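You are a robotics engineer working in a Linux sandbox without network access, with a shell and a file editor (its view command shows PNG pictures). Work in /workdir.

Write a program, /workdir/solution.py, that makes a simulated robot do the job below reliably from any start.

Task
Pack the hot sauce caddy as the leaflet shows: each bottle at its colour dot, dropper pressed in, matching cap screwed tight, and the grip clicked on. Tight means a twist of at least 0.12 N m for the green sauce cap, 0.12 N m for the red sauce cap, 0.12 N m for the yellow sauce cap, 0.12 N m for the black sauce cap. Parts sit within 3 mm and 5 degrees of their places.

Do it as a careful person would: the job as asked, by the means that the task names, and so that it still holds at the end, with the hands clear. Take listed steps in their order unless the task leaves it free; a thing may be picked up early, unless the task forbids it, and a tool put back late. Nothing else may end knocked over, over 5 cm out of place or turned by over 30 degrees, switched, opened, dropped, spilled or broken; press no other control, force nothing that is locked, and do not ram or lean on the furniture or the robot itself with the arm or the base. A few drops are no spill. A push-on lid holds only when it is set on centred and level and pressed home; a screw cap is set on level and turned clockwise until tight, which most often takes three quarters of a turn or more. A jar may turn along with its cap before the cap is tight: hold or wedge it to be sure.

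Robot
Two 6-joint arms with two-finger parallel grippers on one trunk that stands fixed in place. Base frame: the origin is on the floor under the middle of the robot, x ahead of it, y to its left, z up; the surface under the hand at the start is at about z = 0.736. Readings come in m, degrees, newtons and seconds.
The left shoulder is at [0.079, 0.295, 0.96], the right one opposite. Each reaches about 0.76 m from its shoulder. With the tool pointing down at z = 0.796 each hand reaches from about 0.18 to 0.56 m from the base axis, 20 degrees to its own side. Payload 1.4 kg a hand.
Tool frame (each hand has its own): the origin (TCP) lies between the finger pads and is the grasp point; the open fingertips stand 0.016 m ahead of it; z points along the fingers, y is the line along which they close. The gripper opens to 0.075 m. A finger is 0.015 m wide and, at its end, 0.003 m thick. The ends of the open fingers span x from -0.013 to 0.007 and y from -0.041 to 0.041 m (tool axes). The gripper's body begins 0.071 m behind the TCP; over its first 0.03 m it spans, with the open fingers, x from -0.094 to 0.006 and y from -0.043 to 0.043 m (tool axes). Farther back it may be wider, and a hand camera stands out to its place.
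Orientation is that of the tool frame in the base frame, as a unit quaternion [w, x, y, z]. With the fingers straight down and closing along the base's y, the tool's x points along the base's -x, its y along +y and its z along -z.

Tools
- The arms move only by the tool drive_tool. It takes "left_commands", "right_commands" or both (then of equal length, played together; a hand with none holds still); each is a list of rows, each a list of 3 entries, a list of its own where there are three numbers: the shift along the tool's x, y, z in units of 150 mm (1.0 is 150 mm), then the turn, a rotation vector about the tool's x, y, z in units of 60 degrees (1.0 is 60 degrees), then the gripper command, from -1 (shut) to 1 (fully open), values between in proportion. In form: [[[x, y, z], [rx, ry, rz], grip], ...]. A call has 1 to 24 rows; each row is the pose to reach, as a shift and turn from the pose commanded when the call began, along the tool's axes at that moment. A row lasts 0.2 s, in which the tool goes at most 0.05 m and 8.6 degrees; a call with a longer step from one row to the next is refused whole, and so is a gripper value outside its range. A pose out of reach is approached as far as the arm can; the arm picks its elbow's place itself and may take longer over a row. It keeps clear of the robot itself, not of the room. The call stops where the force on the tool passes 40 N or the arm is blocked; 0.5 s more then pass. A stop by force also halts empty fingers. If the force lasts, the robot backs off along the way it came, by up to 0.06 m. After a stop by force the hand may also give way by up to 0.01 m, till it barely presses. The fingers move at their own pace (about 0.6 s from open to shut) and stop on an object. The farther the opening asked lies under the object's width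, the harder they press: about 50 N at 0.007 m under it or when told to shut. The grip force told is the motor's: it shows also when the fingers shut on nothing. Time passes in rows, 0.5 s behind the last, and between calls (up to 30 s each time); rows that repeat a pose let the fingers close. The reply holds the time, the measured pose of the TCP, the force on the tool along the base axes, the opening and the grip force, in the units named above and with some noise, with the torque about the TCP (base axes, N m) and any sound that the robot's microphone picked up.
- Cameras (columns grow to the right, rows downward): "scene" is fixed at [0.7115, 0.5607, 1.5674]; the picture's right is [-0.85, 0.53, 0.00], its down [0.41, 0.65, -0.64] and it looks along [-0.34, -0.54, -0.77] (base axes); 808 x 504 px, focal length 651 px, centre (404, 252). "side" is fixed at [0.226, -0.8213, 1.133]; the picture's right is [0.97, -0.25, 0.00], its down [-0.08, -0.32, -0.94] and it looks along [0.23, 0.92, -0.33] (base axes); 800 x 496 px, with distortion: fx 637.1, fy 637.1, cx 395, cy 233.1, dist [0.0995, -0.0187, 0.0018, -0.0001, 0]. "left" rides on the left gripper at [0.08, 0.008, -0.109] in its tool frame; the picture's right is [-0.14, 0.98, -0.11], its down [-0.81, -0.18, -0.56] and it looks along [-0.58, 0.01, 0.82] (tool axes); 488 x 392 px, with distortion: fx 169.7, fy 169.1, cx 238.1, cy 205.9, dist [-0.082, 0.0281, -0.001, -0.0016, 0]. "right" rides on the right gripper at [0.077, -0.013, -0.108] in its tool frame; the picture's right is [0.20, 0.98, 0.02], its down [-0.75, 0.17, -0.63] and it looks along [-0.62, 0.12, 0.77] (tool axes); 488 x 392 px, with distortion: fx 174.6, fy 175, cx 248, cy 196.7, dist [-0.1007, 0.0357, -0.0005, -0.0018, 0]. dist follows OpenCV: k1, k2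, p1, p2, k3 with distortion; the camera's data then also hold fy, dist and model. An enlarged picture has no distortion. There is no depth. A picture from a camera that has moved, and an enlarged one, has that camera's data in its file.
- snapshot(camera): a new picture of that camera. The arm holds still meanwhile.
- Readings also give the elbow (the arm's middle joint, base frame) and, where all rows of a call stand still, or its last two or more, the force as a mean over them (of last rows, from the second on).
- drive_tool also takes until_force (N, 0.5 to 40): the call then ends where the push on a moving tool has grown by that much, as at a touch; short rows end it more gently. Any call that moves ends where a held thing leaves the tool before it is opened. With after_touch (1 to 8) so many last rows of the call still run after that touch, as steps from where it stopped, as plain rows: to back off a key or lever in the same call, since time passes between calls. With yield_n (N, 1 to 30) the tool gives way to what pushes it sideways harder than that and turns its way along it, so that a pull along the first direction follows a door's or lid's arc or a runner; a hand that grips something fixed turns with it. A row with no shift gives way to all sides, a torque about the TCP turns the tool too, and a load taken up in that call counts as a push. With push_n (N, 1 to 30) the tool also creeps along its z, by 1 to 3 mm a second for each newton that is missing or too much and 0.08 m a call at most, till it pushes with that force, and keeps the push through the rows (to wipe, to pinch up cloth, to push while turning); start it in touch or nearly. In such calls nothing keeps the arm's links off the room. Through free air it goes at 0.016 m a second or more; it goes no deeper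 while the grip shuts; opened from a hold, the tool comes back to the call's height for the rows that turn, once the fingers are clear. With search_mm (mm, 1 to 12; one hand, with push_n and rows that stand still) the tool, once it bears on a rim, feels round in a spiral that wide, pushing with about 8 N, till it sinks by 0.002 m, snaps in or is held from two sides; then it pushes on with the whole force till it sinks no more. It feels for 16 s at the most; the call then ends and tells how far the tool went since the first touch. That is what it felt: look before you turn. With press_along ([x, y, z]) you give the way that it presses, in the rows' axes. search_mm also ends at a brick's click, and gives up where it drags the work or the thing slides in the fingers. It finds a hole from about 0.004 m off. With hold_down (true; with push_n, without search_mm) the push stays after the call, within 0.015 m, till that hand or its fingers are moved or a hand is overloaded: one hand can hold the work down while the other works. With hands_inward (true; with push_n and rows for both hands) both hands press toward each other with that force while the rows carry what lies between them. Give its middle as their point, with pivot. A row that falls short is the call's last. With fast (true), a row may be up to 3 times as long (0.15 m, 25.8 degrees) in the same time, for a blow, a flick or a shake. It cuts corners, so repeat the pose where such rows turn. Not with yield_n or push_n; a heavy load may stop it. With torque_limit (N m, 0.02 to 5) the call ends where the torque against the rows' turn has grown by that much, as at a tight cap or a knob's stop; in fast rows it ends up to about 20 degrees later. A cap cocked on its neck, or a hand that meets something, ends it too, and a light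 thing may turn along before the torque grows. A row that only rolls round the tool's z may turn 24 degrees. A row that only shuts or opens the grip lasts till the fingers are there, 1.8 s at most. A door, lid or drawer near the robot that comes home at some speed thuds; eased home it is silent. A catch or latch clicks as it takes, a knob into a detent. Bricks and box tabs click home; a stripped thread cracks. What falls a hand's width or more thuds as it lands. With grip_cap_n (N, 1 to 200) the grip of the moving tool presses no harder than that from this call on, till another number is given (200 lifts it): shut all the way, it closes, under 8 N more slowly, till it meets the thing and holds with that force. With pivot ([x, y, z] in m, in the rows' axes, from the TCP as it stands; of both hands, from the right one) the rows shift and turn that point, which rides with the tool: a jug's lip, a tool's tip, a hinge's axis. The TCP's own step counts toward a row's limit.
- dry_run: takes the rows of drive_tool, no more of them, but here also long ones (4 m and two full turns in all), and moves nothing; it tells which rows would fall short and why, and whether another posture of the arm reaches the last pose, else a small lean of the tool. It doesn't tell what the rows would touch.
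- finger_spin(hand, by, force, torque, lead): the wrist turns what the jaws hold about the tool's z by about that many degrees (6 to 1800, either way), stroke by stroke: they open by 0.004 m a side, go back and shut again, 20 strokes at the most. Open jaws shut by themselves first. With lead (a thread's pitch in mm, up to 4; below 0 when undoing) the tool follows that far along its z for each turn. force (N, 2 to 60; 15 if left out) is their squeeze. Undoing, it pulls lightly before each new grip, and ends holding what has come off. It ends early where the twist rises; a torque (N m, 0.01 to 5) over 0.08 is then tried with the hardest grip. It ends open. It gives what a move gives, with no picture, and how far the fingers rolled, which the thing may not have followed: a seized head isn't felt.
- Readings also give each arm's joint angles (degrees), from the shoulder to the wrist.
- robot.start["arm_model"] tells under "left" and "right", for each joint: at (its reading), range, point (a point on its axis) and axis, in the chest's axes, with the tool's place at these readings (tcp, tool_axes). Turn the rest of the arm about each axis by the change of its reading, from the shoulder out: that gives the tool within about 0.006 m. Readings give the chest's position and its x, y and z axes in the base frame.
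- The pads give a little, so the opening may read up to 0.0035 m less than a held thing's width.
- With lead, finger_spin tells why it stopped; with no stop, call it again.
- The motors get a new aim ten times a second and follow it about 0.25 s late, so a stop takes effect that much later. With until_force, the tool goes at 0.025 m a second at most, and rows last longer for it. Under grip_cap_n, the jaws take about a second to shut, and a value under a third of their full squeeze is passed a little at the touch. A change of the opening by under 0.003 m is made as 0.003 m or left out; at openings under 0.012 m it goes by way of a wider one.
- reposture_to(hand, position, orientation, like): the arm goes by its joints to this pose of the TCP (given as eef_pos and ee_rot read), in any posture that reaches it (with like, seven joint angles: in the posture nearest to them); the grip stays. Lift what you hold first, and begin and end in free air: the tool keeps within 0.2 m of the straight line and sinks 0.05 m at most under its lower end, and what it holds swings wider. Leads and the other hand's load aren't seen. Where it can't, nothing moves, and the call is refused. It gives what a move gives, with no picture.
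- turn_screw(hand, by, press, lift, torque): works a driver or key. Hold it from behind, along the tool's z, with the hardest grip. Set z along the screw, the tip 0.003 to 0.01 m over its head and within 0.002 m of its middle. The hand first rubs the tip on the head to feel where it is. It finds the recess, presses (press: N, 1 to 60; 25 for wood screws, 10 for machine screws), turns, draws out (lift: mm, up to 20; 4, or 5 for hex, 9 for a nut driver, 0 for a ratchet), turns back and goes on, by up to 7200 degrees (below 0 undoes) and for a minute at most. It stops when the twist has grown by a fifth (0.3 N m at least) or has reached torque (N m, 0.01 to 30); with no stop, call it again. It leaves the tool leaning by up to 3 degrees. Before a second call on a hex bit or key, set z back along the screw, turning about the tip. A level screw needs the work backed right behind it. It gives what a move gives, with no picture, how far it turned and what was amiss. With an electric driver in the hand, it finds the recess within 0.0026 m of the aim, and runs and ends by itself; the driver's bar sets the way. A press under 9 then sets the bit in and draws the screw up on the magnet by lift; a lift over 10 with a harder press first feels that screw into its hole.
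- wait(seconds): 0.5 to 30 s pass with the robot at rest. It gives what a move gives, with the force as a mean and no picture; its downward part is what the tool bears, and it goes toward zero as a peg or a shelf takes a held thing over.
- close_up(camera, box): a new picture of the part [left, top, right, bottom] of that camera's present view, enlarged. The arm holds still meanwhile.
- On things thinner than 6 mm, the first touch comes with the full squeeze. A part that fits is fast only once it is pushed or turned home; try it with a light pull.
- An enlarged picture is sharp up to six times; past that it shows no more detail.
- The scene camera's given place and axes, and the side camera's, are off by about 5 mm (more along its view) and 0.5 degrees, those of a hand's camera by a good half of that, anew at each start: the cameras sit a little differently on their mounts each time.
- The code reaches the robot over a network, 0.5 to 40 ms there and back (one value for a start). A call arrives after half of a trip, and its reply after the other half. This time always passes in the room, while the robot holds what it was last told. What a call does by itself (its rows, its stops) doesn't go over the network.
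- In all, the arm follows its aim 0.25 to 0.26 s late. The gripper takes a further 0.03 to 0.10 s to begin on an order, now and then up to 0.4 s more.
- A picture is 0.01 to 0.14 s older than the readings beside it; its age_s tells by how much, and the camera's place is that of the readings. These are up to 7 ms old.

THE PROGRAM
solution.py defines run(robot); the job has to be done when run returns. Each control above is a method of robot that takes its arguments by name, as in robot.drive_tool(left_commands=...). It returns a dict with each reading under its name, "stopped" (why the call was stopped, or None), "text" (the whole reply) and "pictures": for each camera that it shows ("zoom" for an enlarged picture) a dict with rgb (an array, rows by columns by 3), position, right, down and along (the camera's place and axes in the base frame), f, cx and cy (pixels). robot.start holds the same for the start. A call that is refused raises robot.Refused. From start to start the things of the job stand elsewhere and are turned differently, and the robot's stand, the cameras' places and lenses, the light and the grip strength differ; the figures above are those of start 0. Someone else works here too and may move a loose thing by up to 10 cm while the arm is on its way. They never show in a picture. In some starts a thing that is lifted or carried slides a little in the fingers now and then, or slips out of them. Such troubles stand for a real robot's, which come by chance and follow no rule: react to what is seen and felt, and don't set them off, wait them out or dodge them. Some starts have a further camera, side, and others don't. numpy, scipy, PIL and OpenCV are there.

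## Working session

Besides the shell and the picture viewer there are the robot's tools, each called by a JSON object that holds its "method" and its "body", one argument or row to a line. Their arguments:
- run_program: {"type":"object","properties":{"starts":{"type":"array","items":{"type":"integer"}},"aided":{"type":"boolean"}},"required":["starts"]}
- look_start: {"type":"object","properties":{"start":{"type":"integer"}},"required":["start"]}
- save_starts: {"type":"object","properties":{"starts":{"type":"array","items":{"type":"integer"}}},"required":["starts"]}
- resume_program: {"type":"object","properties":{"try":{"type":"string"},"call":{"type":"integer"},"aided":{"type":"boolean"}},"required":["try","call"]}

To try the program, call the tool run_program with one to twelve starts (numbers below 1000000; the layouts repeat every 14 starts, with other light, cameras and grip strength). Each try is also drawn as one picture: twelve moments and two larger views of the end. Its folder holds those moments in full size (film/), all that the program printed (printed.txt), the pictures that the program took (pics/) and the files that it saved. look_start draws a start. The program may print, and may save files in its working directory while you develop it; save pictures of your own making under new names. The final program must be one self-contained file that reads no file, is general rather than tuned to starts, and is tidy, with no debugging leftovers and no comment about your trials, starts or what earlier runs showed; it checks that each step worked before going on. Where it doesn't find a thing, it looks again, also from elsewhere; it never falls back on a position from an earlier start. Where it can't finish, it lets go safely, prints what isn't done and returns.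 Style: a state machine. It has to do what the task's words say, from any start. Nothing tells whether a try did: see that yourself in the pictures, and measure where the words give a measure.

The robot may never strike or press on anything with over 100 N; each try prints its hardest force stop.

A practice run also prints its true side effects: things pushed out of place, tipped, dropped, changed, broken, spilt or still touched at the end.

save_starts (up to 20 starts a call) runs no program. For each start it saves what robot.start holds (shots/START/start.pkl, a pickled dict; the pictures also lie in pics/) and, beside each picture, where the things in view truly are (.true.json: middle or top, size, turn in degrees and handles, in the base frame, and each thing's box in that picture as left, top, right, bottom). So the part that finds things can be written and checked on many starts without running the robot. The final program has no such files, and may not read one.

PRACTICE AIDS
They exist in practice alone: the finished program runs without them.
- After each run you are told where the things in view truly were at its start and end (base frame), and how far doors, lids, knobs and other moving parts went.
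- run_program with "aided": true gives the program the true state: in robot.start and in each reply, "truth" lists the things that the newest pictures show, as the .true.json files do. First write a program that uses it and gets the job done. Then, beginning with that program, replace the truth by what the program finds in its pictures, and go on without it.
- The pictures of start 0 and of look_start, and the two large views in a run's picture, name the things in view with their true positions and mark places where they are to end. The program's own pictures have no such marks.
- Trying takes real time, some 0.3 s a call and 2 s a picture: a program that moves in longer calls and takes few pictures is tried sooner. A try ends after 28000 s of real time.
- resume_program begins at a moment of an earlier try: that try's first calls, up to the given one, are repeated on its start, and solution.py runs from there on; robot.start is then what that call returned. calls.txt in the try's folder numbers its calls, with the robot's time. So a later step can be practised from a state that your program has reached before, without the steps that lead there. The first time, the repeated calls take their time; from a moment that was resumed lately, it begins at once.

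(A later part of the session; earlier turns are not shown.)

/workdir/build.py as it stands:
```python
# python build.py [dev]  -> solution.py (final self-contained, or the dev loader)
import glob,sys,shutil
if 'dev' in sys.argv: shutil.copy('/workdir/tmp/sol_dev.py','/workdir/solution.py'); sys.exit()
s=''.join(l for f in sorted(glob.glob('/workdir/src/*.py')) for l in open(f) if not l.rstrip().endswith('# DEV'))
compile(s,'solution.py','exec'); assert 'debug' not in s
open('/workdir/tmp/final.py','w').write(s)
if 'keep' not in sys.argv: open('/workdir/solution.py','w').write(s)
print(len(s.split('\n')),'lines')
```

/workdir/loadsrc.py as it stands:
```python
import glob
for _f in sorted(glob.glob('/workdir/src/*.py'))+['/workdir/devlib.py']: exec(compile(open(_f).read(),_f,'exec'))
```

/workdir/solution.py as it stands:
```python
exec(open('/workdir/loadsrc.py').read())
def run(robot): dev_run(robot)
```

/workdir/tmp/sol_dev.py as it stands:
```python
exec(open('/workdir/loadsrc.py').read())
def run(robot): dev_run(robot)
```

```bash
cd /workdir && python build.py keep && sed -n 1,620p tmp/final.py
```

```text
2556 lines
"""Packs the hot sauce caddy: dividers, bottles, droppers, caps and the grip."""
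import contextlib
import itertools
import os
from collections import Counter, namedtuple
from enum import Enum, auto
from functools import cache, cached_property
from types import SimpleNamespace

os.environ.setdefault("OPENBLAS_NUM_THREADS", "1")

import cv2
import numpy as np
from scipy.optimize import least_squares
from scipy.sparse.csgraph import dijkstra
from scipy.spatial import ConvexHull
from scipy.spatial.transform import Rotation

cv2.setNumThreads(1)

MM = 1e-3
DEG = np.pi / 180
UP = np.array([0.0, 0.0, 1.0])
inv = np.linalg.inv


# ---------------------------------------------------------------- geometry

def norm(v):
    return np.linalg.norm(v, axis=-1)


def unit(v):
    v = np.asarray(v, float)
    return v / np.maximum(norm(v), 1e-12)[..., None]


def wrap(angle):
    return (angle + np.pi) % (2 * np.pi) - np.pi


def heading(v):
    return np.arctan2(v[..., 1], v[..., 0])


def rot(axis, angle):
    """Rotation matrices about the x (0), y (1) or z (2) axis."""
    angle = np.asarray(angle, float)
    R = np.zeros(angle.shape + (3, 3))
    i, j = (axis + 1) % 3, (axis + 2) % 3
    R[..., axis, axis] = 1
    R[..., i, i] = R[..., j, j] = np.cos(angle)
    R[..., j, i] = np.sin(angle)
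    R[..., i, j] = -np.sin(angle)
    return R


def to_matrix(rotvec):
    return Rotation.from_rotvec(rotvec).as_matrix()


def to_rotvec(R):
    return Rotation.from_matrix(R).as_rotvec()


def swing(a, b):
    """The smallest rotation that takes direction a to direction b."""
    axis = np.cross(a, b)
    angle = np.arctan2(norm(axis), np.dot(a, b))
    if norm(axis) < 1e-9:
        axis = np.cross(a, [0.6, 0.8, 0.0])
    return to_matrix(unit(axis) * angle)


def pose(R=np.eye(3), p=(0, 0, 0)):
    R, p = np.asarray(R, float), np.asarray(p, float)
    T = np.zeros(np.broadcast_shapes(R.shape[:-2], p.shape[:-1]) + (4, 4))
    T[..., :3, :3], T[..., :3, 3], T[..., 3, 3] = R, p, 1
    return T


def shifted(T, by):
    return pose(T[..., :3, :3], T[..., :3, 3] + by)


def apply(T, points):
    """Points (n, 3) moved by one pose or by each of several."""
    return np.asarray(points) @ np.swapaxes(T[..., :3, :3], -1, -2) + T[..., None, :3, 3]


def tilt_of(T):
    return np.arccos(np.clip(T[..., 2, 2], -1, 1))


def cross_matrix(v):
    return np.array([[0, -v[2], v[1]], [v[2], 0, -v[0]], [-v[1], v[0], 0]])


def circle(count):
    a = np.arange(count) * 2 * np.pi / count
    return np.stack([np.cos(a), np.sin(a), 0 * a], -1)


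def corners(x, y, z):
    return np.array(list(itertools.product(x, y, z)), float)


# ---------------------------------------------------------------- shapes

class Shape:
    """The edges and convex solids of one kind of thing. Built in mm, kept in m."""

    def __init__(self, step, scaled=True):
        self.step, self.scaled = step, scaled
        self.points, self.tangents = np.zeros((0, 3)), np.zeros((0, 3))
        self.flanks = np.zeros((0, 3))
        self.vertices, self.planes, self.starts = np.zeros((0, 3)), np.zeros((0, 4)), []
        self.triangles = []

    def _edge(self, points, tangents):
        self.points = np.vstack([self.points, points * MM])
        self.tangents = np.vstack([self.tangents, np.broadcast_to(unit(tangents), points.shape)])

    def _along(self, a, b):
        a, b = np.array(a, float), np.array(b, float)
        count = max(1, int(norm(b - a) / self.step + 0.63))
        return a + (b - a) * (np.arange(count)[:, None] + 0.5) / count

    def line(self, *path):
        for a, b in zip(path, path[1:]):
            self._edge(self._along(a, b), np.subtract(b, a))
        return self

    def ring(self, radius, centre, R=np.eye(3)):
        spokes = circle(max(8, int(2 * np.pi * radius / self.step)))
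        self._edge(centre + radius * spokes @ R.T, np.cross(UP, spokes) @ R.T)
        return self

    def solid(self, vertices):
        hull = ConvexHull(np.array(vertices, float) * MM)
        self.starts.append(len(self.planes))
        self.planes = np.vstack([self.planes, np.unique(hull.equations.round(7), axis=0)])
        self.vertices = np.vstack([self.vertices, hull.points[hull.vertices]])
        self.triangles += list(hull.points[hull.simplices])
        self.centre = (self.vertices.min(0) + self.vertices.max(0)) / 2
        self.radius = norm(self.vertices - self.centre).max()
        return self

    def plate(self, outline, thickness):
        """Edges of an outline in the x-z plane that is extruded along y."""
        for y in (-thickness / 2, thickness / 2):
            self.line(*[(x, y, z) for x, z in outline + outline[:1]])
        for x, z in outline:
            self.line((x, -thickness / 2, z), (x, thickness / 2, z))
        return self

    def block(self, length, width, height, foot=(0, 0)):
        (left, right), (bottom, top) = foot[0] + np.array([-0.5, 0.5]) * length, (foot[1], foot[1] + height)
        self.plate([(left, bottom), (right, bottom), (right, top), (left, top)], width)
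        return self.solid(corners((left, right), (-width / 2, width / 2), (bottom, top)))

    def lathe(self, profile, outlined=True):
        """A convex body turned about z from (radius, height) pairs."""
        for a, b in zip(profile, profile[1:] if outlined else ()):
            samples = self._along(a, b) * MM
            slope = np.full(len(samples), (b[0] - a[0]) / (b[1] - a[1]))
            self.flanks = np.vstack([self.flanks, np.column_stack([samples, slope])])
        return self.solid(np.vstack([r * circle(16) + z * UP for r, z in profile]))

    def rings(self, *rings):
        for r, z in rings:
            self.ring(r, z * UP)
        return self

    def edges(self, eye):
        """Points and tangents on the creases and on the outline that is seen from eye."""
        if not len(self.flanks):
            return self.points, self.tangents
        r, z, slope = np.tile(self.flanks, (2, 1)).T
        cosine = (r + slope * (eye[2] - z)) / max(np.hypot(eye[0], eye[1]), 1e-6)
        angle = heading(eye) + np.arccos(np.clip(cosine, -1, 1)) * np.repeat([-1, 1], len(self.flanks))
        r = np.where(np.abs(cosine) < 0.97, r, 0)
        spokes = np.stack([np.cos(angle), np.sin(angle), 0 * angle], -1)
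        return (np.vstack([self.points, spokes * r[:, None] + z[:, None] * UP]),
                np.vstack([self.tangents, unit(spokes * slope[:, None] + UP)]))

    @cache
    def sketch(self, azimuth, elevation, count=48):
        """A few points and tangents on the edges that show from a direction, given in tens of degrees."""
        eye = self.centre + 0.6 * (rot(2, azimuth * 10 * DEG) @ rot(1, -elevation * 10 * DEG))[:, 0]
        points, tangents = self.edges(eye)
        length = np.cumsum(~self.hides(points, eye, -0.12 * MM) * norm(np.cross(tangents, unit(eye - points))))
        chosen = np.searchsorted(length, (np.arange(count) + 0.5) / count * length[-1])
        return np.array([points[chosen], tangents[chosen]])

    def hides(self, points, eye, grow):
        """Whether a solid, grown by a margin, lies between each point and the eye."""
        a = points @ self.planes[:, :3].T + self.planes[:, 3] - grow
        b = self.planes[:, :3] @ eye + self.planes[:, 3] - grow
        fall = a - b
        fall[np.abs(fall) < 1e-12] = 1e-12
        t = a / fall
        enter = np.maximum.reduceat(np.where(fall > 0, t, 0), self.starts, axis=1)
        leave = np.minimum.reduceat(np.where(fall < 0, t, 1), self.starts, axis=1)
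        return (np.maximum(enter, 0) < np.minimum(leave, 1)).any(1)

    def distance(self, points):
        """A lower bound of each point's distance from the solids, negative inside."""
        a = points @ self.planes[:, :3].T + self.planes[:, 3]
        return np.maximum.reduceat(a, self.starts, axis=1).min(1)

    def cloud(self, spacing):
        """Points spread over the surface."""
        points = [self.vertices]
        for triangle in self.triangles:
            n = int(norm(triangle - np.roll(triangle, 1, 0)).max() / spacing * 1.5) + 1
            shares = [(i, j, n - i - j) for i in range(n + 1) for j in range(n + 1 - i)]
            points.append(np.array(shares) / n @ triangle)
        points = np.vstack(points)
        return points[np.unique(np.round(points / spacing), axis=0, return_index=True)[1]]


# ---------------------------------------------------------------- estimation

class Frame:
    """An uncertain pose in a parent frame; the estimator holds six errors for it."""

    def __init__(self, estimator, parent=None, T=np.eye(4), sigma=np.zeros(6)):
        self.estimator, self.slots = estimator, estimator.add(self, 6)
        self.place(parent, T, sigma)

    def place(self, parent, T, sigma):
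        self.parent, self.T = parent, np.array(T)
        self.estimator.reset(self.slots, sigma)

    def loosen(self, sigma):
        self.estimator.P[self.slots, self.slots] += np.diag(np.square(sigma))

    def local(self):
        x = self.estimator.x[self.slots]
        return pose(to_matrix(x[3:]) @ self.T[:3, :3], self.T[:3, 3] + x[:3]) if x.any() else self.T

    def world(self):
        return self.parent.world() @ self.local() if self.parent else self.local()

    def absorb(self):
        self.T = self.local()

    def twist(self):
        """How the frame moves in the world (about the world's origin) with each error."""
        M = self.parent.twist() if self.parent else np.zeros((6, len(self.estimator.x)))
        R = self.parent.world()[:3, :3] if self.parent else np.eye(3)
        own = np.kron(np.eye(2), R)
        own[:3, 3:] = cross_matrix(self.world()[:3, 3]) @ R
        M[:, self.slots] += own
        return M


def spread(xy, z, tilt, yaw):
    """A frame's six standard deviations, from mm and degrees."""
    return np.array([xy * MM, xy * MM, z * MM, tilt * DEG, tilt * DEG, yaw * DEG])


class Estimator:
    """A Kalman filter over the errors of all frames and the kit's size.

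    x is the estimate being tried; it is drawn toward the kept one, whose covariance is P.
    """

    def __init__(self):
        self.x, self.kept, self.P = np.zeros(1), np.zeros(1), np.array([[0.06 ** 2]])
        self.size, self.members = 1.0, []

    @property
    def scale(self):
        return self.size * np.exp(self.x[0])

    def add(self, member, count):
        self.members.append(member)
        self.restore((np.pad(self.x, (0, count)), np.pad(self.P, (0, count))))
        return slice(len(self.x) - count, len(self.x))

    def reset(self, slots, sigma):
        self.fade(slots, 0, sigma)

    def fade(self, slots, keep, sigma):
        self.P[slots, :] *= keep
        self.P[:, slots] *= keep
        self.P[slots, slots] += np.diag(np.square(sigma)) * (1 - keep ** 2)

    def solve(self, H, g):
        """One Gauss-Newton step on measurements with information H and pull g."""
        used = np.flatnonzero(np.diag(H) > 1e-6)
        H = H[np.ix_(used, used)]
        damping = inv(np.eye(len(used)) + H @ self.P[np.ix_(used, used)])
        pull = damping @ (g[used] + H @ (self.x - self.kept)[used])
        self.x = self.kept + self.P[:, used] @ pull
        self.surprise, self.gain = pull @ (self.x - self.kept)[used], (damping @ H, used)

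    def outcome(self):
        """The state that the last step has led to."""
        gain, used = self.gain
        P = self.P - self.P[:, used] @ gain @ self.P[used]
        return self.x, (P + P.T) / 2

    def state(self):
        return self.kept, self.P

    def restore(self, state):
        self.kept, self.P = state
        self.x = self.kept

    def commit(self):
        for member in self.members:
            member.absorb()
        self.size = self.scale
        self.restore((np.zeros(len(self.x)), self.P))


class Body:
    """A shape in a frame."""

    def __init__(self, shape, frame, offset=np.eye(4)):
        self.shape, self.frame, self.offset = shape, frame, offset

    @property
    def scale(self):
        return self.frame.estimator.scale if self.shape.scaled else 1.0

    @property
    def pose(self):
        return self.frame.world() @ self.offset

    @property
    def sized(self):
        return self.pose * [self.scale, self.scale, self.scale, 1]

    @property
    def centre(self):
        return apply(self.sized, [self.shape.centre])[0]

    @property
    def radius(self):
        return self.shape.radius * self.scale

    def hides(self, points, eye, grow):
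        hidden = np.zeros(len(points), bool)
        sized = self.sized
        centre = apply(sized, [self.shape.centre])[0]
        near = norm(np.cross(unit(points - eye), centre - eye)) < self.radius + 2 * abs(grow)
        if near.any():
            local = apply(inv(sized), np.vstack([points[near], eye]))
            hidden[near] = self.shape.hides(local[:-1], local[-1], grow)
        return hidden


# ---------------------------------------------------------------- pictures

def camera_pose(picture):
    u, _, vt = np.linalg.svd(np.column_stack([picture["right"], picture["down"], picture["along"]]))
    return pose(u @ vt, picture["position"])


# For each tint, the mean and the spread of log(red/green), log(green/blue) and log(brightness).
TINTS = {"green": ((-0.28, 0.8, 4.65), (0.2, 0.32, 0.5)), "red": ((1.08, 0.25, 4.6), (0.3, 0.45, 0.55)),
         "yellow": ((0.28, 1.3, 5.15), (0.16, 0.45, 0.4)), "black": ((0.2, 0.17, 4.1), (0.22, 0.24, 0.4)),
         "white": ((0.04, 0.07, 5.35), (0.1, 0.11, 0.42)), "dark wood": ((0.38, 0.36, 4.5), (0.15, 0.22, 0.38)),
         "pale wood": ((0.2, 0.38, 5.1), (0.14, 0.2, 0.45))}


def likeness(rgb, tint):
    """How much colours look like a tint, from 0 to 1."""
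    mean, sigma = np.float32(TINTS[tint])
    ratios = np.log(np.float32(rgb) + 15) @ np.float32([[1, 0, 0.5], [-1, 1, 0.5], [0, -1, 0]])
    return np.exp(-0.5 * np.sum(((ratios - mean) / sigma) ** 2, -1))


class View:
    """A picture without distortion, and the frame of the camera that took it."""

    BINS = 12

    def __init__(self, picture, frame):
        self.frame, self.rgb, self.f = frame, np.ascontiguousarray(picture["rgb"]), picture["f"]
        self.centre = np.array([picture["cx"], picture["cy"]]) - 0.5
        if picture.get("dist") is not None:
            K = np.array([[self.f, 0, self.centre[0]], [0, self.f, self.centre[1]], [0, 0, 1]])
            lens = K.copy()
            lens[1, 1] = picture["fy"]
            self.rgb = cv2.undistort(self.rgb, lens, np.array(picture["dist"], float), None, K)
        self.size = np.array(self.rgb.shape[1::-1])
        self._ridges, self._tints = {}, {}

    @cached_property
    def tone(self):
        return cv2.GaussianBlur(22 * np.sqrt(self.rgb.astype(np.float32) + 12), (0, 0), 0.8)

    @property
    def eye(self):
        return self.frame.world()[:3, 3]

    def project(self, points, T=None):
        """Pixels and depths of world points."""
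        local = apply(inv(self.frame.world() if T is None else T), points)
        depth = np.maximum(local[..., 2], 1e-3)
        return self.f * local[..., :2] / depth[..., None] + self.centre, depth

    def inside(self, pixels, margin=3):
        return ((pixels >= margin) & (pixels < self.size - 1 - margin)).all(-1)

    def shows(self, pixels):
        """Whether each of a grid of pixels is on the picture, of which a wide view may leave parts blank."""
        return cv2.remap(self.rgb, pixels, None, cv2.INTER_NEAREST).max(-1) > 6

    def steps(self, pixels, normals, reach):
        """Offsets and strengths of the sharp changes of colour along each normal."""
        k = np.arange(-reach - 4, reach + 5)
        across = np.array([-2.0, 0, 2.0])[:, None, None, None] * (normals[:, ::-1] * [1, -1])[:, None]
        grid = (pixels[:, None] + k[:, None] * normals[:, None] + across).astype(np.float32)
        colours = cv2.remap(self.tone, grid.reshape(-1, len(k), 2), None, cv2.INTER_LINEAR,
                            borderMode=cv2.BORDER_REPLICATE).reshape(3, -1, len(k), 3).mean(0)
        slope = norm(colours[:, 2:] - colours[:, :-2]) / 2
        before, here, after = slope[:, 2:-4], slope[:, 3:-3], slope[:, 4:-2]
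        strength = here - np.minimum(slope[:, :-6], slope[:, 6:])
        strength[(here < before) | (here <= after)] = 0
        fraction = (after - before) / np.maximum(2 * (2 * here - before - after), 1e-6)
        return k[4:-4] + np.clip(fraction, -0.5, 0.5), strength

    @staticmethod
    def shrunken(picture, shrink):
        return cv2.resize(picture, None, fx=1 / shrink, fy=1 / shrink, interpolation=cv2.INTER_AREA)

    def ridges(self, shrink):
        """For each direction, how much every pixel of a shrunken picture is an edge across it, in percent."""
        if shrink not in self._ridges:
            even = odd = 0
            for channel in cv2.split(self.shrunken(self.tone, shrink)):
                gx, gy = (cv2.Scharr(channel, cv2.CV_32F, *d, scale=1 / 32) for d in ((1, 0), (0, 1)))
                even, odd = even + gx * gx - gy * gy, odd + 2 * gx * gy
            power = np.hypot(even, odd) + 1e-6
            maps = self._ridges[shrink] = np.zeros((self.BINS, *np.add(power.shape, 2)), np.int8)
            for layer, a in zip(maps, np.arange(self.BINS) * 2 * np.pi / self.BINS):
                agreement = (even * np.float32(np.cos(a)) + odd * np.float32(np.sin(a))) / power
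                response = np.clip(300 * agreement - 180, 0, 100) * power / (power + 40)
                layer[1:-1, 1:-1] = cv2.GaussianBlur(response, (0, 0), 0.7) - cv2.blur(response, (13, 13)) * 0.7
        return self._ridges[shrink]

    def tinted(self, shrink, tint):
        """How much every pixel of a shrunken picture has a tint, in percent."""
        self._tints = {key: kept for key, kept in self._tints.items() if key[1] == tint}
        if (shrink, tint) not in self._tints:
            strips = np.array_split(self.shrunken(self.rgb, shrink), 16)
            self._tints[shrink, tint] = np.pad(np.vstack([np.int8(100 * likeness(s, tint)) for s in strips]), 1)[None]
        return self._tints[shrink, tint]

    def sample(self, maps, shrink, points, layers, shifts):
        """The mean of shrunken maps over each set of world points, under each shift of the points."""
        T, (height, width) = self.frame.world(), maps.shape[1:]
        lens = np.diag([self.f / shrink, self.f / shrink, 1])
        lens[2, :2] = (self.centre + 0.5) / shrink + 1
        points, shifts = (np.float32(np.moveaxis(p @ T[:3, :3] @ lens, -1, 0)).copy() for p in (points - T[:3, 3], shifts))
        means = np.zeros((points.shape[1], shifts.shape[1]), np.float32)
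        starts = np.broadcast_to(np.int32(layers * height * width), points.shape[1:])
        count = 40000 // (points.shape[2] * shifts.shape[1]) + 1
        for first in range(0, len(means), count):
            some = slice(first, first + count)
            x, y, depth = points[:, some, :, None] + shifts[:, None, None]
            depth = np.maximum(depth, 1e-3)
            cells = np.int32((x / depth).clip(0, width - 1)) + width * np.int32((y / depth).clip(0, height - 1))
            means[some] = maps.take(cells + starts[some, :, None]).sum(1, np.int16)
        return means / (100 * points.shape[2])

    def edge_score(self, pixels, normals, shifts, shrink):
        """The mean edge response of an outline under each shift, in shrunken pixels."""
        maps = self.ridges(shrink)
        bins = np.round(heading(normals) / np.pi * self.BINS).astype(int) % self.BINS
        cells = np.round((pixels + 0.5) / shrink + 0.5).astype(np.int32)
        x = np.clip(cells[:, 0] + shifts[:, :1], 0, maps.shape[2] - 1)
        y = np.clip(cells[:, 1] + shifts[:, 1:], 0, maps.shape[1] - 1)
        return maps[bins, y, x].mean(1) / 100


class Trace:
    """The edges of one body that one view should show, and the changes of colour near them."""

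    def __init__(self, view, body, blockers=(), margin=3):
        self.view, self.body = view, body
        eye, sized = view.eye, body.sized
        local_eye = apply(inv(sized), [eye])[0]
        points, tangents = body.shape.edges(local_eye)
        ids = np.flatnonzero(~body.shape.hides(points, local_eye, -0.12 * MM))
        whole = max(len(ids), 1)
        world = apply(sized, points)
        pixels, depth = view.project(world)
        run = view.project(world + 1e-4 * tangents @ sized[:3, :3].T)[0] - pixels
        self.length = norm(run) * depth / (1e-4 * view.f)
        ids = ids[view.inside(pixels[ids], margin) & (depth[ids] > 0.02) & (self.length[ids] > 0.15)]
        for other in blockers:
            if other is not body and len(ids):
                ids = ids[~other.hides(world[ids] + 3 * MM * unit(eye - world[ids]), eye, 0.7 * MM)]
        self.ids, self.share = ids, len(ids) / whole
        self.points, self.pixels, self.depth = points[ids], pixels[ids], depth[ids]
        self.normals = unit(run[ids, ::-1] * [1, -1])

    def search(self, reach):
        self.offsets, strength = self.view.steps(self.pixels, self.normals, reach)
        self.quality = np.where(strength > 1.2, strength / (np.abs(strength) + 7), 0)

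    def motion(self):
        """How the estimator's errors move (six rows) and grow (one row) the body before the camera."""
        M = np.pad(self.body.frame.twist() - self.view.frame.twist(), ((0, 1), (0, 0)))
        M[6, 0] = self.body.shape.scaled
        return M

    def flow(self):
        """The points' pixels and depths now, and how the pixels change with each row of the motion."""
        T, sized = self.view.frame.world(), self.body.sized
        world = apply(sized, self.points)
        pixels, depth = self.view.project(world, T)
        pull = self.view.f * T[:3, :2].T - (pixels - self.view.centre)[:, :, None] * T[:3, 2]
        pull /= depth[:, None, None]
        growth = pull @ (world - sized[:3, 3])[:, :, None]
        return pixels, depth, np.concatenate([pull, np.cross(world[:, None], pull), growth], -1)

    def equations(self, width):
        """Information and pull of the likeliest edges; merit tells how much of the outline is borne out."""
        pixels, depth, flow = self.flow()
        gaps = self.offsets - ((pixels - self.pixels) * self.normals).sum(1)[:, None]
        likelihood = self.quality * np.exp(-0.5 * (gaps / width) ** 2)
        best = np.arange(len(gaps)), likelihood.argmax(1)
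        self.merit = np.mean(np.minimum(likelihood[best] / 0.35, 1)) - 0.12 * (1 - self.share)
        weight = likelihood[best] / (0.5 ** 2 + (0.35 * MM * self.view.f / depth) ** 2) * min(1, 60 / len(gaps))
        J, M = np.einsum("ij,ijk->ik", self.normals, flow), self.motion()
        return M.T @ (J.T * weight @ J) @ M, M.T @ (J.T @ (weight * gaps[best]))

    def guesses(self, count=3):
        """The likeliest errors of the estimate, found by sliding the outline, and their coarseness in pixels."""
        estimator, M = self.body.frame.estimator, self.motion()
        values, vectors = np.linalg.eigh(M @ estimator.P @ M.T)
        roots, vectors = np.sqrt(values[values > 1e-13]), vectors[:, values > 1e-13]
        few = slice(None, None, len(self.ids) // 130 + 1)
        pixels, normals, flow = self.pixels[few], self.normals[few], self.flow()[2][few] @ (vectors * roots)
        drift = flow.mean(0)
        undo = np.linalg.pinv(drift)
        in_place = np.eye(len(roots)) - undo @ drift
        warp = np.sqrt(np.mean(np.sum((np.einsum("ij,ijk->ik", normals, flow) @ in_place) ** 2, 1)))
        reach, extent = 3.5 * norm(drift), norm(np.ptp(pixels, axis=0))
        if reach.max() < 3 and warp < 1:
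            return []
        shrink = max(1, round(min(max(reach.max() / 22, warp / 2.5, extent / 160), extent / 30)))
        xs, ys = (np.arange(-n, n + 1) for n in np.minimum(reach / shrink + 1, 45).astype(int))
        shifts = np.stack(np.meshgrid(xs, ys), -1).reshape(-1, 2).astype(np.int32)
        distance = np.sum(shifts @ inv(drift @ drift.T / shrink ** 2 + 0.3 * np.eye(2)) * shifts, 1)
        shifts, distance = shifts[distance < 14], distance[distance < 14]
        draws = int(np.clip(14 * (warp / shrink) ** 2, 1, 70))
        samples = np.random.default_rng(0).normal(size=(draws, len(roots))) @ in_place
        samples[0] = 0
        scores = np.array([self.view.edge_score(pixels + flow @ z, normals, shifts, shrink)
                           - 0.002 * (z @ z + distance) for z in samples])
        best, found = scores.max(0), []
        top, undo = best.max(), drift.T @ inv(drift @ drift.T + 0.1 * shrink ** 2 * np.eye(2))
        while len(found) < count and best.max() >= min(0.65 * top, top):
            k = best.argmax()
            z = samples[scores[:, k].argmax()] + undo @ shifts[k] * shrink
            found.append((estimator.kept + estimator.P @ M.T @ (vectors / roots) @ z, shrink))
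            best[norm(shifts - shifts[k]) < 3] = -9
        return found


class Camera:
    """One of the robot's cameras, and the frame that tells where it truly is."""

    def __init__(self, robot, name, frame):
        self.robot, self.name, self.frame = robot, name, frame
        picture = robot.start["pictures"][name]
        self.size = np.array(picture["rgb"].shape[1::-1])
        self.f, self.centre = picture["f"], np.array([picture["cx"], picture["cy"]])
        self.bulge = picture["dist"][:2] if picture.get("dist") is not None else (0, 0)

    def pixels(self, local):
        """Where points in the camera's axes show in its plain picture."""
        flat = local[..., :2] / np.maximum(local[..., 2:], 1e-6)
        r2 = np.minimum(np.sum(flat ** 2, -1), 3)[..., None]
        return self.f * flat * (1 + self.bulge[0] * r2 + self.bulge[1] * r2 ** 2) + self.centre

    def box_around(self, points, pad=0.0):
        """The part of the camera's view that holds the points, or None."""
        local = apply(inv(self.frame.world()), points)
        local = local[local[:, 2] > 0.3 * norm(local)]
        if not len(local):
            return None
        pixels = self.pixels(local)
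        per_metre = self.f / local[:, 2].mean()
        low = np.clip(pixels.min(0) - pad * per_metre, 0, self.size)
        high = np.clip(pixels.max(0) + pad * per_metre, 0, self.size)
        if (high - low).min() < 6:
            return None
        span = self.size * np.clip(((high - low) / self.size).max(), max(1 / 6, per_metre / 4500), 1)
        low = np.clip((low + high - span) / 2, 0, self.size - span)
        return [int(v) for v in (*low, *(low + span))]

    def shoot(self, box):
        return View(self.robot.close_up(camera=self.name, box=box)["pictures"]["zoom"], self.frame)

    def panorama(self, points):
        """One wide view of the points, joined from enlarged pictures; None if the camera sees few of them."""
        tiles, local = 2 if self.f > 0.5 * self.size[0] else 4, apply(inv(self.frame.world()), points)
        span, pixels = self.size / (0.9 * tiles + 0.1), self.pixels(local)
        local = local[((pixels > 0) & (pixels < self.size)).all(1)]
        if len(local) < 20:
            return None
        views = [self.shoot([int(v) for v in (*low, *(low + span))])
                 for low in itertools.product(*np.linspace(0, self.size - span, tiles).T)
                 if ((pixels > low) & (pixels < low + span)).all(1).any()]
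        f = self.f * self.size[0] / span[0]
        flat = f * local[:, :2] / local[:, 2:]
        low, size = flat.min(0) - 20, np.ptp(flat, axis=0).astype(int) + 40
        rgb = np.zeros((*size[::-1], 3), np.uint8)
        for view in views:
            M = np.column_stack([np.eye(2) * f / view.f, -view.centre * f / view.f - low])
```

```bash
cd /workdir && cat src/50_station.py src/55_search.py | grep -v '# DEV$'
```

```text
# ---------------------------------------------------------------- the robot and what it knows of the table

GOOD_FIT, CLEAR_FIT = 0.64, 0.78


class Station:
    """The arms, the cameras and the estimate of where everything is."""

    def __init__(self, robot):
        self.robot, self.estimator = robot, Estimator()
        self.arms = [Arm(self, side) for side in ("left", "right")]
        self.cameras = {arm.side: Camera(robot, arm.side, arm.mount) for arm in self.arms}
        for name, picture in robot.start["pictures"].items():
            if name not in self.cameras:
                frame = Frame(self.estimator, None, camera_pose(picture), spread(7, 7, 0.5, 0.5))
                self.cameras[name] = Camera(robot, name, frame)
        self.table = Frame(self.estimator, None, pose(p=(0, 0, 0.738)), spread(0, 9, 0, 0))
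        self.trunk = Body(trunk_shape(), Frame(self.estimator))
        self.parts, self.sounds, self.spots, self.mishaps = [], [], [], []
        self.caddy = self.add(CADDY)
        self.bottles = [self.add(BOTTLE, colour, self.caddy) for colour in COLOURS]
        self.tall, self.low = self.add(TALL_DIVIDER, base=self.caddy), self.add(LOW_DIVIDER, base=self.caddy)
        self.grip = self.add(GRIP, base=self.tall)
        self.caps = [self.add(CAP, bottle.colour, bottle) for bottle in self.bottles]
        self.boards, self.leaflet = [self.add(PARTS_BOARD), self.add(BOARD)], self.add(LEAFLET)
        self.droppers = [self.add(DROPPER, base=bottle) for bottle in self.bottles]

    def add(self, kind, colour=None, base=None):
        self.parts.append(Part(kind, Frame(self.estimator, self.table), colour, base))
        return self.parts[-1]

    @property
    def scale(self):
        return self.estimator.scale

    @property
    def level(self):
        return self.table.world()[2, 3]

    def call(self, control, **arguments):
        reply = getattr(self.robot, control)(**arguments)
        for arm in self.arms:
            arm.read(reply)
        self.sounds += [str(reply["heard"])] if reply.get("heard") else []
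        return reply

    def partner(self, arm):
        return self.arms[arm is self.arms[0]]

    def allows(self, arm, q, path):
        """Whether the robot lets an arm stand at joints while the other goes along a path, with some room to spare."""
        other, path = self.partner(arm), np.add([*path[::2], path[-1]], 1.5 * DEG * np.eye(6)[0])
        way = [*np.linspace(other.aim, path[0] * [0, 1, 1, 1, 1, 1], 13)[1:], *path]
        stay = [*q + np.outer(np.linspace(1, 0, 13)[1:] ** 2, arm.aim - q), *[q] * len(path)]
        return "the other" not in self.robot.dry_run(**arm.commands(stay), **other.commands(way))["text"]

    def fixed_cameras(self):
        return [camera for camera in self.cameras.values() if not camera.frame.parent]

    def workspace(self, step):
        """A grid on the part of the table that the hands can reach."""
        return corners(np.arange(0.23, 0.75 + step / 2, step), np.arange(-0.58, 0.65 + step / 2, step), (self.level,))

    def known(self):
        return [part for part in self.parts if part.known]

    def blockers(self):
        return self.known() + [body for arm in self.arms for body in (*arm.fingers, arm.palm, arm.wrist, arm)]

    def attach(self, part, parent, sigma, T=None):
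        """From now on the part moves with a parent frame."""
        part.frame.place(parent, inv(parent.world()) @ (part.pose if T is None else T), sigma)

    def fit(self, body, views, coarse, blockers):
        """Pulls the estimate being tried to the edges in the views; gives their traces."""
        stages = [(2 * coarse + 3, (1.5 * coarse + 1, coarse + 0.5))] if coarse else []
        for reach, widths in stages + [(4, (1.8, 1.3, 1.3))]:
            traces = [t for t in (Trace(view, body, blockers) for view in views) if len(t.ids) >= 16]
            for trace in traces:
                trace.search(reach)
            for width in widths if traces else ():
                self.estimator.solve(*map(sum, zip(*(trace.equations(width) for trace in traces))))
        return traces

    def match(self, body, view, blockers):
        """The merit of the best fit of a body in one view, and the state that it leads to."""
        estimator, best = self.estimator, (0, None)
        trace = Trace(view, body, blockers)
        for guess, coarse in [(estimator.kept, 1)] + trace.guesses() if len(trace.ids) >= 16 else ():
            estimator.x = guess
            for fitted in self.fit(body, [view], coarse, blockers):
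                merit = fitted.merit - 0.003 * estimator.surprise
                if merit > best[0]:
                    best = merit, estimator.outcome()
        estimator.x = estimator.kept
        return best

    @staticmethod
    def exposing(body, views, blockers, share=0.22):
        """The views that show more than a share of a body's edges, the best first."""
        traces = [t for t in (Trace(view, body, blockers) for view in views) if len(t.ids) >= 24 and t.share > share]
        return [t.view for t in sorted(traces, key=lambda t: -t.share)]

    def consensus(self, body, views, blockers):
        """The worth of a body's best fit to several views together, the views that agree, and the estimate."""
        views = self.exposing(body, views, blockers)
        estimator, start, best = self.estimator, self.estimator.state(), (0, [], None)
        for lead in range(len(views)):
            merits, agreeing = [], []
            for view in views[lead:] + views[:lead]:
                merit, state = self.match(body, view, blockers)
                merits.append(merit)
                if merit >= GOOD_FIT:
                    estimator.restore(state)
                    agreeing.append(view)
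                elif not agreeing:
                    break
            worth = np.maximum(np.subtract(merits, 0.5), 0).sum()
            if agreeing and worth > best[0]:
                best = worth, agreeing, estimator.x
            estimator.restore(start)
            if min(merits) > GOOD_FIT + 0.1:
                break
        return best

    def locate(self, body, views, least=1, others=(), blockers=None, standard=0.0):
        """Fits a body to the views that bear it out, if there are enough and they aren't outvoted; tells how many do.

        Unless it fits very well, other poses are tried for it too, and taken if they fit clearly better.
        """
        blockers, estimator, frame = self.blockers() if blockers is None else blockers, self.estimator, body.frame
        worth, agreeing, x = self.consensus(body, views, blockers)
        if len(others) and (len(agreeing) < 2 or worth < 0.39 * len(agreeing)):
            kept, worth = frame.T, 1.12 * worth
            for T in others:
                frame.T = inv(frame.parent.world()) @ T
                rival = self.consensus(body, views, blockers)
                if rival[0] > worth:
                    kept, (worth, agreeing, x) = frame.T, rival
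            frame.T = kept
        traces, against = [], set(self.exposing(body, views, blockers, 0.7)) - set(agreeing)
        if len(agreeing) >= max(least, len(against)):
            estimator.x = x
            traces = self.fit(body, agreeing, 0, blockers)
            traces = traces if sum(trace.merit - standard for trace in traces) > 0 else []
        estimator.restore(estimator.outcome() if traces else estimator.state())
        estimator.commit()
        return len(traces)

    def hidden(self, points, eye, body=None, grow=0.0):
        """Whether something that is known, other than a body, lies between each point and the eye."""
        return np.any([other.hides(points, eye, grow) for other in self.blockers() if other is not body], 0)

    def colours(self, points, views, body=None):
        """The colours that the views show at the points."""
        found = [np.zeros((0, 3))]
        for view in views:
            pixels = view.project(points)[0]
            x, y = pixels[view.inside(pixels) & ~self.hidden(points, view.eye, body)].round().astype(int).T
            found.append(view.rgb[y, x])
        return np.vstack(found)

    def doubt(self, body, camera):
        """The standard deviation of a body's place as a camera would see it."""
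        M = body.frame.twist() - camera.frame.twist()
        M = M[:3] - cross_matrix(body.centre) @ M[3:]
        M = cross_matrix(unit(body.centre - camera.frame.world()[:3, 3])) @ M
        return np.sqrt(np.linalg.eigvalsh(M @ self.estimator.P @ M.T)[-1])

    def photograph(self, body, taken, cameras=None):
        """Close views of a body from every camera that can see it; views already taken are used again."""
        outline = apply(body.sized, body.shape.vertices)
        points = apply(body.sized, body.kind.cloud[::len(body.kind.cloud) // 40 + 1])
        views = []
        for camera in cameras or self.cameras.values():
            eye, pad = camera.frame.world()[:3, 3], 3 * self.doubt(body, camera) + 6 * MM
            box = camera.box_around(outline, pad)
            if box is None or self.hidden(points, eye, body).mean() > 0.85:
                continue
            wanted = camera.f * camera.size[0] / (box[2] - box[0])
            fitting = [view for view in taken if view.frame is camera.frame and view.f > 0.7 * wanted
                       and view.inside(view.project(outline)[0], pad * view.f / norm(body.centre - eye)).all()]
            views.append(fitting[0] if fitting else camera.shoot(box))
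        taken += views
        return views

    def look(self, *parts):
        """Locates parts near where they are thought to be; tells for each how many cameras saw it."""
        taken = []
        return [self.locate(part, self.photograph(part, taken), others=self.rivals(part),
                            standard=CLEAR_FIT * (part.kind.small and part.frame.parent is self.table)) for part in parts]

    def rivals(self, part):
        """Other poses that a part may have: slid in the fingers, or if it is small and loose, the other way round."""
        if part.frame.parent not in self.arms:
            return part.flips(part.pose)[1:] if part.kind.small and not part.entered else []
        pinch = part.frame.parent.world() @ pose(p=PAD)
        turns = np.array([-22, -13, -6, 6, 13, 22] if not part.kind.small else [-14, 14]) * DEG
        return [*(pinch @ pose(rot(1, turns)) @ inv(pinch) @ part.pose), shifted(part.pose, -7 * MM * UP)]

    def find_mouth(self, part):
        """Takes a hollow part's mouth to be where it looks darkest; one that no camera faces counts as rather dark."""
        views, poses, darkness = self.photograph(part, []), part.flips(part.pose), []
        for T in poses:
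            shades = [[self.colours(apply(T, points * MM * part.scale), [view], part).max(1) for points in part.kind.mouth]
                      for view in views if unit(view.eye - T[:3, 3]) @ T[:3, 2] < -0.35]
            ratios = [(np.median(rim) + 10) / (np.median(inner) + 10) for inner, rim in shades if len(inner) * len(rim) > 40]
            darkness.append(np.mean(ratios or [1.45]))
        part.frame.T = inv(part.frame.parent.world()) @ poses[np.argmax(darkness)]

    def calibrate_mount(self, arm):
        """Finds where a hand's camera truly sits from how it sees the fingers."""
        camera = self.cameras[arm.side]
        outline = Body(fingers_outline(arm.gap / MM), arm)
        view = camera.shoot(camera.box_around(apply(outline.pose, outline.shape.points), 0.012))
        return self.locate(outline, [view], blockers=())


# ---------------------------------------------------------------- searching

class Search:
    """Looks for things all over the table, in one wide view from each camera. The arms hold still meanwhile."""

    def __init__(self, station):
        self.station, self.refuted = station, []
        points = np.vstack([station.workspace(0.04) + height * UP for height in (0, 0.16)])
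        self.views = [view for view in (camera.panorama(points) for camera in station.cameras.values()) if view]

    def score(self, part, poses, shifts, grain, views, outline=True):
        """How much the views look like the part at each sized pose under each shift."""
        kind, total, middles = part.kind, 0, apply(poses, [part.shape.centre])[:, 0]
        for view in views:
            shrink = max(1, round(0.45 * grain * view.f / np.median(norm(middles - view.eye))))
            tints = view.tinted(shrink, part.colour or kind.tint)
            score = view.sample(tints, shrink, apply(poses, kind.core), 0, shifts)
            if outline:
                toward = unit(np.einsum("ij,ijk->ik", view.eye - middles, poses[:, :3, :3]))
                angles = np.round(np.array([heading(toward), np.arcsin(toward[:, 2])]).T / (10 * DEG)).astype(int)
                points, tangents = np.swapaxes([part.shape.sketch(*a) for a in angles.tolist()], 0, 1)
                points, ahead = apply(poses, points), apply(poses, points + MM * tangents)
                across = heading(view.project(ahead)[0] - view.project(points)[0]) / np.pi + 0.5
                layers = np.round(across * view.BINS) % view.BINS
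                edges = view.sample(view.ridges(shrink), shrink, points, layers, shifts)
                score = np.sqrt(np.clip(score, 0.02, 0.5) * 2) * (edges + 0.03)
            total = total + score
        return total / (len(views) + 0.5)

    @staticmethod
    def variants(part, rests):
        """The sized poses in which a part can rest over the origin, at every yaw that looks different.

        Of yaws that look alike, it is the one nearest to the part's last. What isn't packed faces the robot.
        """
        kind, scale, poses = part.kind, part.scale, []
        for R in rests:
            T = kind.resting(R, scale, kind.shape.centre) * [scale, scale, scale, 1]
            span = 2 * np.pi / (len(kind.turns) if abs(R[2, 2]) > 0.99 else 1)
            reach = norm(apply(T, kind.shape.vertices)[:, :2]).max()
            yaws = np.linspace(-span / 2, span / 2, int(0.7 * span * reach / kind.grain) + 1, False)
            poses += list(pose(rot(2, heading(part.pose[:3, 0]) + yaws)) @ T)
        return np.array([T for T in poses if kind.grasps or abs(heading(T[:3, 0])) < 40 * DEG])

    def best(self, part, poses, shifts, grain, views, count=1):
        """The best scores among shifted poses, with the poses; none of them close to a better one."""
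        load = [other for other in self.station.parts if other is part or other.rides_on([part]) and not other.kind.small]
        scores = np.mean([self.score(each, poses @ inv(part.sized) @ each.sized, shifts, grain, views) for each in load], 0)
        poses, scores = shifted(poses, shifts[scores.argmax(1)]), scores.max(1)
        middles, found = apply(poses, [part.shape.centre])[:, 0], []
        while len(found) < count and scores.max() > -np.inf:
            k = scores.argmax()
            found.append((scores[k], poses[k]))
            scores[norm(middles - middles[k]) < 3 * grain + 0.005] = -np.inf
        return found

    def refine(self, part, T, views):
        """The best score near a sized pose, and the best pose; for a small part, one for each of its variants."""
        kind, middle, steps = part.kind, apply(T, [part.shape.centre]), np.arange(-2, 3)
        if kind.small:
            views = [view for view in views if view.inside(view.project(middle)[0])[0]
                     and not self.station.hidden(middle, view.eye)[0]] or views
            poses = shifted(self.variants(part, kind.rests), (*middle[0, :2], self.station.level))
            shifts = corners(2 * steps, 2 * steps, np.arange(6) * 2.5) * MM
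            scores = self.score(part, poses, shifts, kind.grain, views)
            return max(scores[0].max(), 0.9 * scores.max()), shifted(poses, shifts[scores.argmax(1)])
        for grain in kind.grain * np.array((0.6,) if kind.grasps else (1, 0.7, 0.45, 0.25)):
            moves = steps * grain / 2
            yaws = np.add.outer(moves[1:4] / part.radius, (0, np.pi) if kind.round else 0).ravel()
            shifts = corners(moves, moves, moves[1:4] if kind.grasps else (0,))
            score, T = self.best(part, pose(rot(2, yaws), middle) @ shifted(T, -middle), shifts, grain, views)[0]
        return score, [T]

    def candidates(self, part, rests, views):
        """Likely scores and sized poses of a part that rests on the table or on a board."""
        kind, station = part.kind, self.station
        tiles, steps = station.workspace(8 * kind.grain), (np.arange(8) - 3.5) * kind.grain
        tiles = tiles[(tiles[:, 0] > 0.55) & (np.abs(tiles[:, 1]) < 0.4)] if kind is LEAFLET else tiles
        shifts = corners(steps, steps, (0,) if kind in GROUNDED else (0, BOARD_TOP * MM * station.scale))
        variants = self.variants(part, rests)
        specks = pose(np.eye(3) * 0.01, tiles + apply(variants[0], kind.core).mean(0) * UP)
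        tints = self.score(part, specks, shifts, kind.grain, views, outline=False).max(1)
        poses = shifted(variants, tiles[tints >= 0.15 * tints.max(), None]).reshape(-1, 4, 4)
        rough = [T for _, T in self.best(part, poses, shifts, kind.grain, views, 40) if self.vacant(part, T)]
        return [self.refine(part, T, views) for T in rough[:24 if kind.grasps else 5]]

    def vacant(self, part, T):
        """Whether a part at a sized pose would stay out of the other things that are known, and off the leaflet."""
        points = apply(T, np.vstack([part.kind.core, [part.shape.centre]]))
        spared = [part] + self.station.boards * (part.kind not in GROUNDED)
        return all(other.shape.distance(apply(inv(other.sized), points)).min() > 0.015 * (other.kind is LEAFLET)
                   for other in self.station.known() if other not in spared)

    def outline(self, board):
        """Finds the sides of the board on which bottles and caps stand, as the clearest straight edges round them."""
        station, half = self.station, board.shape.vertices.max(0) * board.scale
        spots = [part.spot() for part in station.bottles + station.caps if part.found]
        spots = [spot for spot in spots if spot[2] > station.level + half[2] / 2]
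        if not spots:
            return False
        T = pose(p=(*np.mean(spots, 0)[:2], station.level))
        sides, reach = np.full(4, 0.08), np.arange(50, 240, 1.5) * MM
        for span, count in ((42, 29), (3, 7), (0.8, 5)):
            yaws, scores = np.linspace(-span, span, count) * DEG, np.zeros((count, 4, len(reach)))
            for k, view in itertools.product(range(4), self.views):
                frames = T @ pose(rot(2, yaws + k * np.pi / 2))
                points = apply(frames, corners(reach, np.linspace(-sides[k - 1], sides[k - 3], 18)[1:-1], half[2:]))
                inner, outer = (np.float32(view.project(points + by * frames[:, None, :3, 0])[0]) for by in (-0.002, 0.002))
                change = np.subtract(*(cv2.remap(view.tone, p, None, cv2.INTER_LINEAR) for p in (inner, outer)))
                seen = view.shows(inner) & view.shows(outer)
                for flags, some in zip(seen, points):
                    flags[flags] = ~station.hidden(some[flags], view.eye, board, 4 * MM)
                change = (change * seen[..., None]).reshape(count, len(reach), -1, 3).mean(2)
                scores[:, k] += np.sqrt(norm(change) + 4) * (reach > apply(inv(frames), spots)[..., :1].max(1))
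            best = scores.max(2).sum(1).argmax()
            T, sides = T @ pose(rot(2, yaws[best])), reach[scores[best].argmax(1)]
        station.attach(board, station.table, spread(3, 0, 0, 2), T @ pose(p=(*(sides[:2] - sides[2:]) / 2, 0)))
        board.offset = np.diag([*(sides[:2] + sides[2:]) / (2 * half[:2]), 1, 1])
        return True

    def confirm(self, part, poses):
        """If close views bear out a part at one of some sized poses, it is found and located there."""
        station = self.station
        T, *others = np.array(poses) / [*[part.scale] * 3, 1]
        sigma = spread(3, 3, 0.15 / part.radius, 0.2 / part.radius)
        if part.kind in GROUNDED:
            T[2, 3], sigma = station.level, spread(3, 0, 0, 2) if station.known() else spread(20, 0, 0, 5)
            turned = heading((inv(part.pose) @ T)[:3, 0])
            others = [T @ pose(rot(2, -np.copysign(np.pi / 2, turned)))]
        standard, last = max((0.79 if station.known() else 0.85) - 0.03 * part.misses, 0.7), part.pose
        station.attach(part, station.table, sigma, T)
        part.found = True
        if part.colour:
            colours = station.colours(apply(part.sized, part.kind.core), self.views, part)
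            part.found = max(COLOURS, key=lambda colour: likeness(colours, colour).sum()) == part.colour
        if part.found and part.kind.grasps:
            views = station.photograph(part, [])
            least = min(len(station.exposing(part, views, station.blockers(), 0.55)) // 2, 1 + part.kind.small)
            seen = station.locate(part, views, least + 1, others, standard=standard)
            part.found = seen > 0 and self.vacant(part, part.sized)
        if not part.found:
            station.attach(part, station.table, sigma, last)
        elif part.kind.mouth:
            station.find_mouth(part)

    def find(self, part):
        """Finds a part wherever it stands or lies. Until something is known, the cameras don't agree closely."""
        if part.kind is BOARD:
            part.found = self.outline(part)
            return
        groups = [self.views] if self.station.known() else [[view] for view in self.views]
        upright, *others = part.kind.rests
        for rests in [[upright]] + [others] * (len(others) > 0 and not part.kind.small):
            found = [candidate for views in groups for candidate in self.candidates(part, rests, views)]
            found = [(score, poses) for score, poses in found if score > 0.1 and not any(
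                kind is part.kind and norm(place - poses[0][:3, 3]) < 0.01 for kind, place in self.refuted)]
            for score, poses in sorted(found, key=lambda candidate: -candidate[0])[:3]:
                self.confirm(part, poses)
                if part.found:
                    part.misses = 0
                    return
                if not part.colour:
                    self.refuted.append((part.kind, poses[0][:3, 3]))
        part.misses += 1
```

```bash
cd /workdir && python build.py && grep -n -i "dev\b\|debug\|checkpoint\|open(\|pickle\|trial\|start [0-9]" solution.py; md5sum solution.py; cp solution.py tmp/final_052.py
```

```text
2556 lines
a6b090590636a443844fdf1832d5e8bc  solution.py
```

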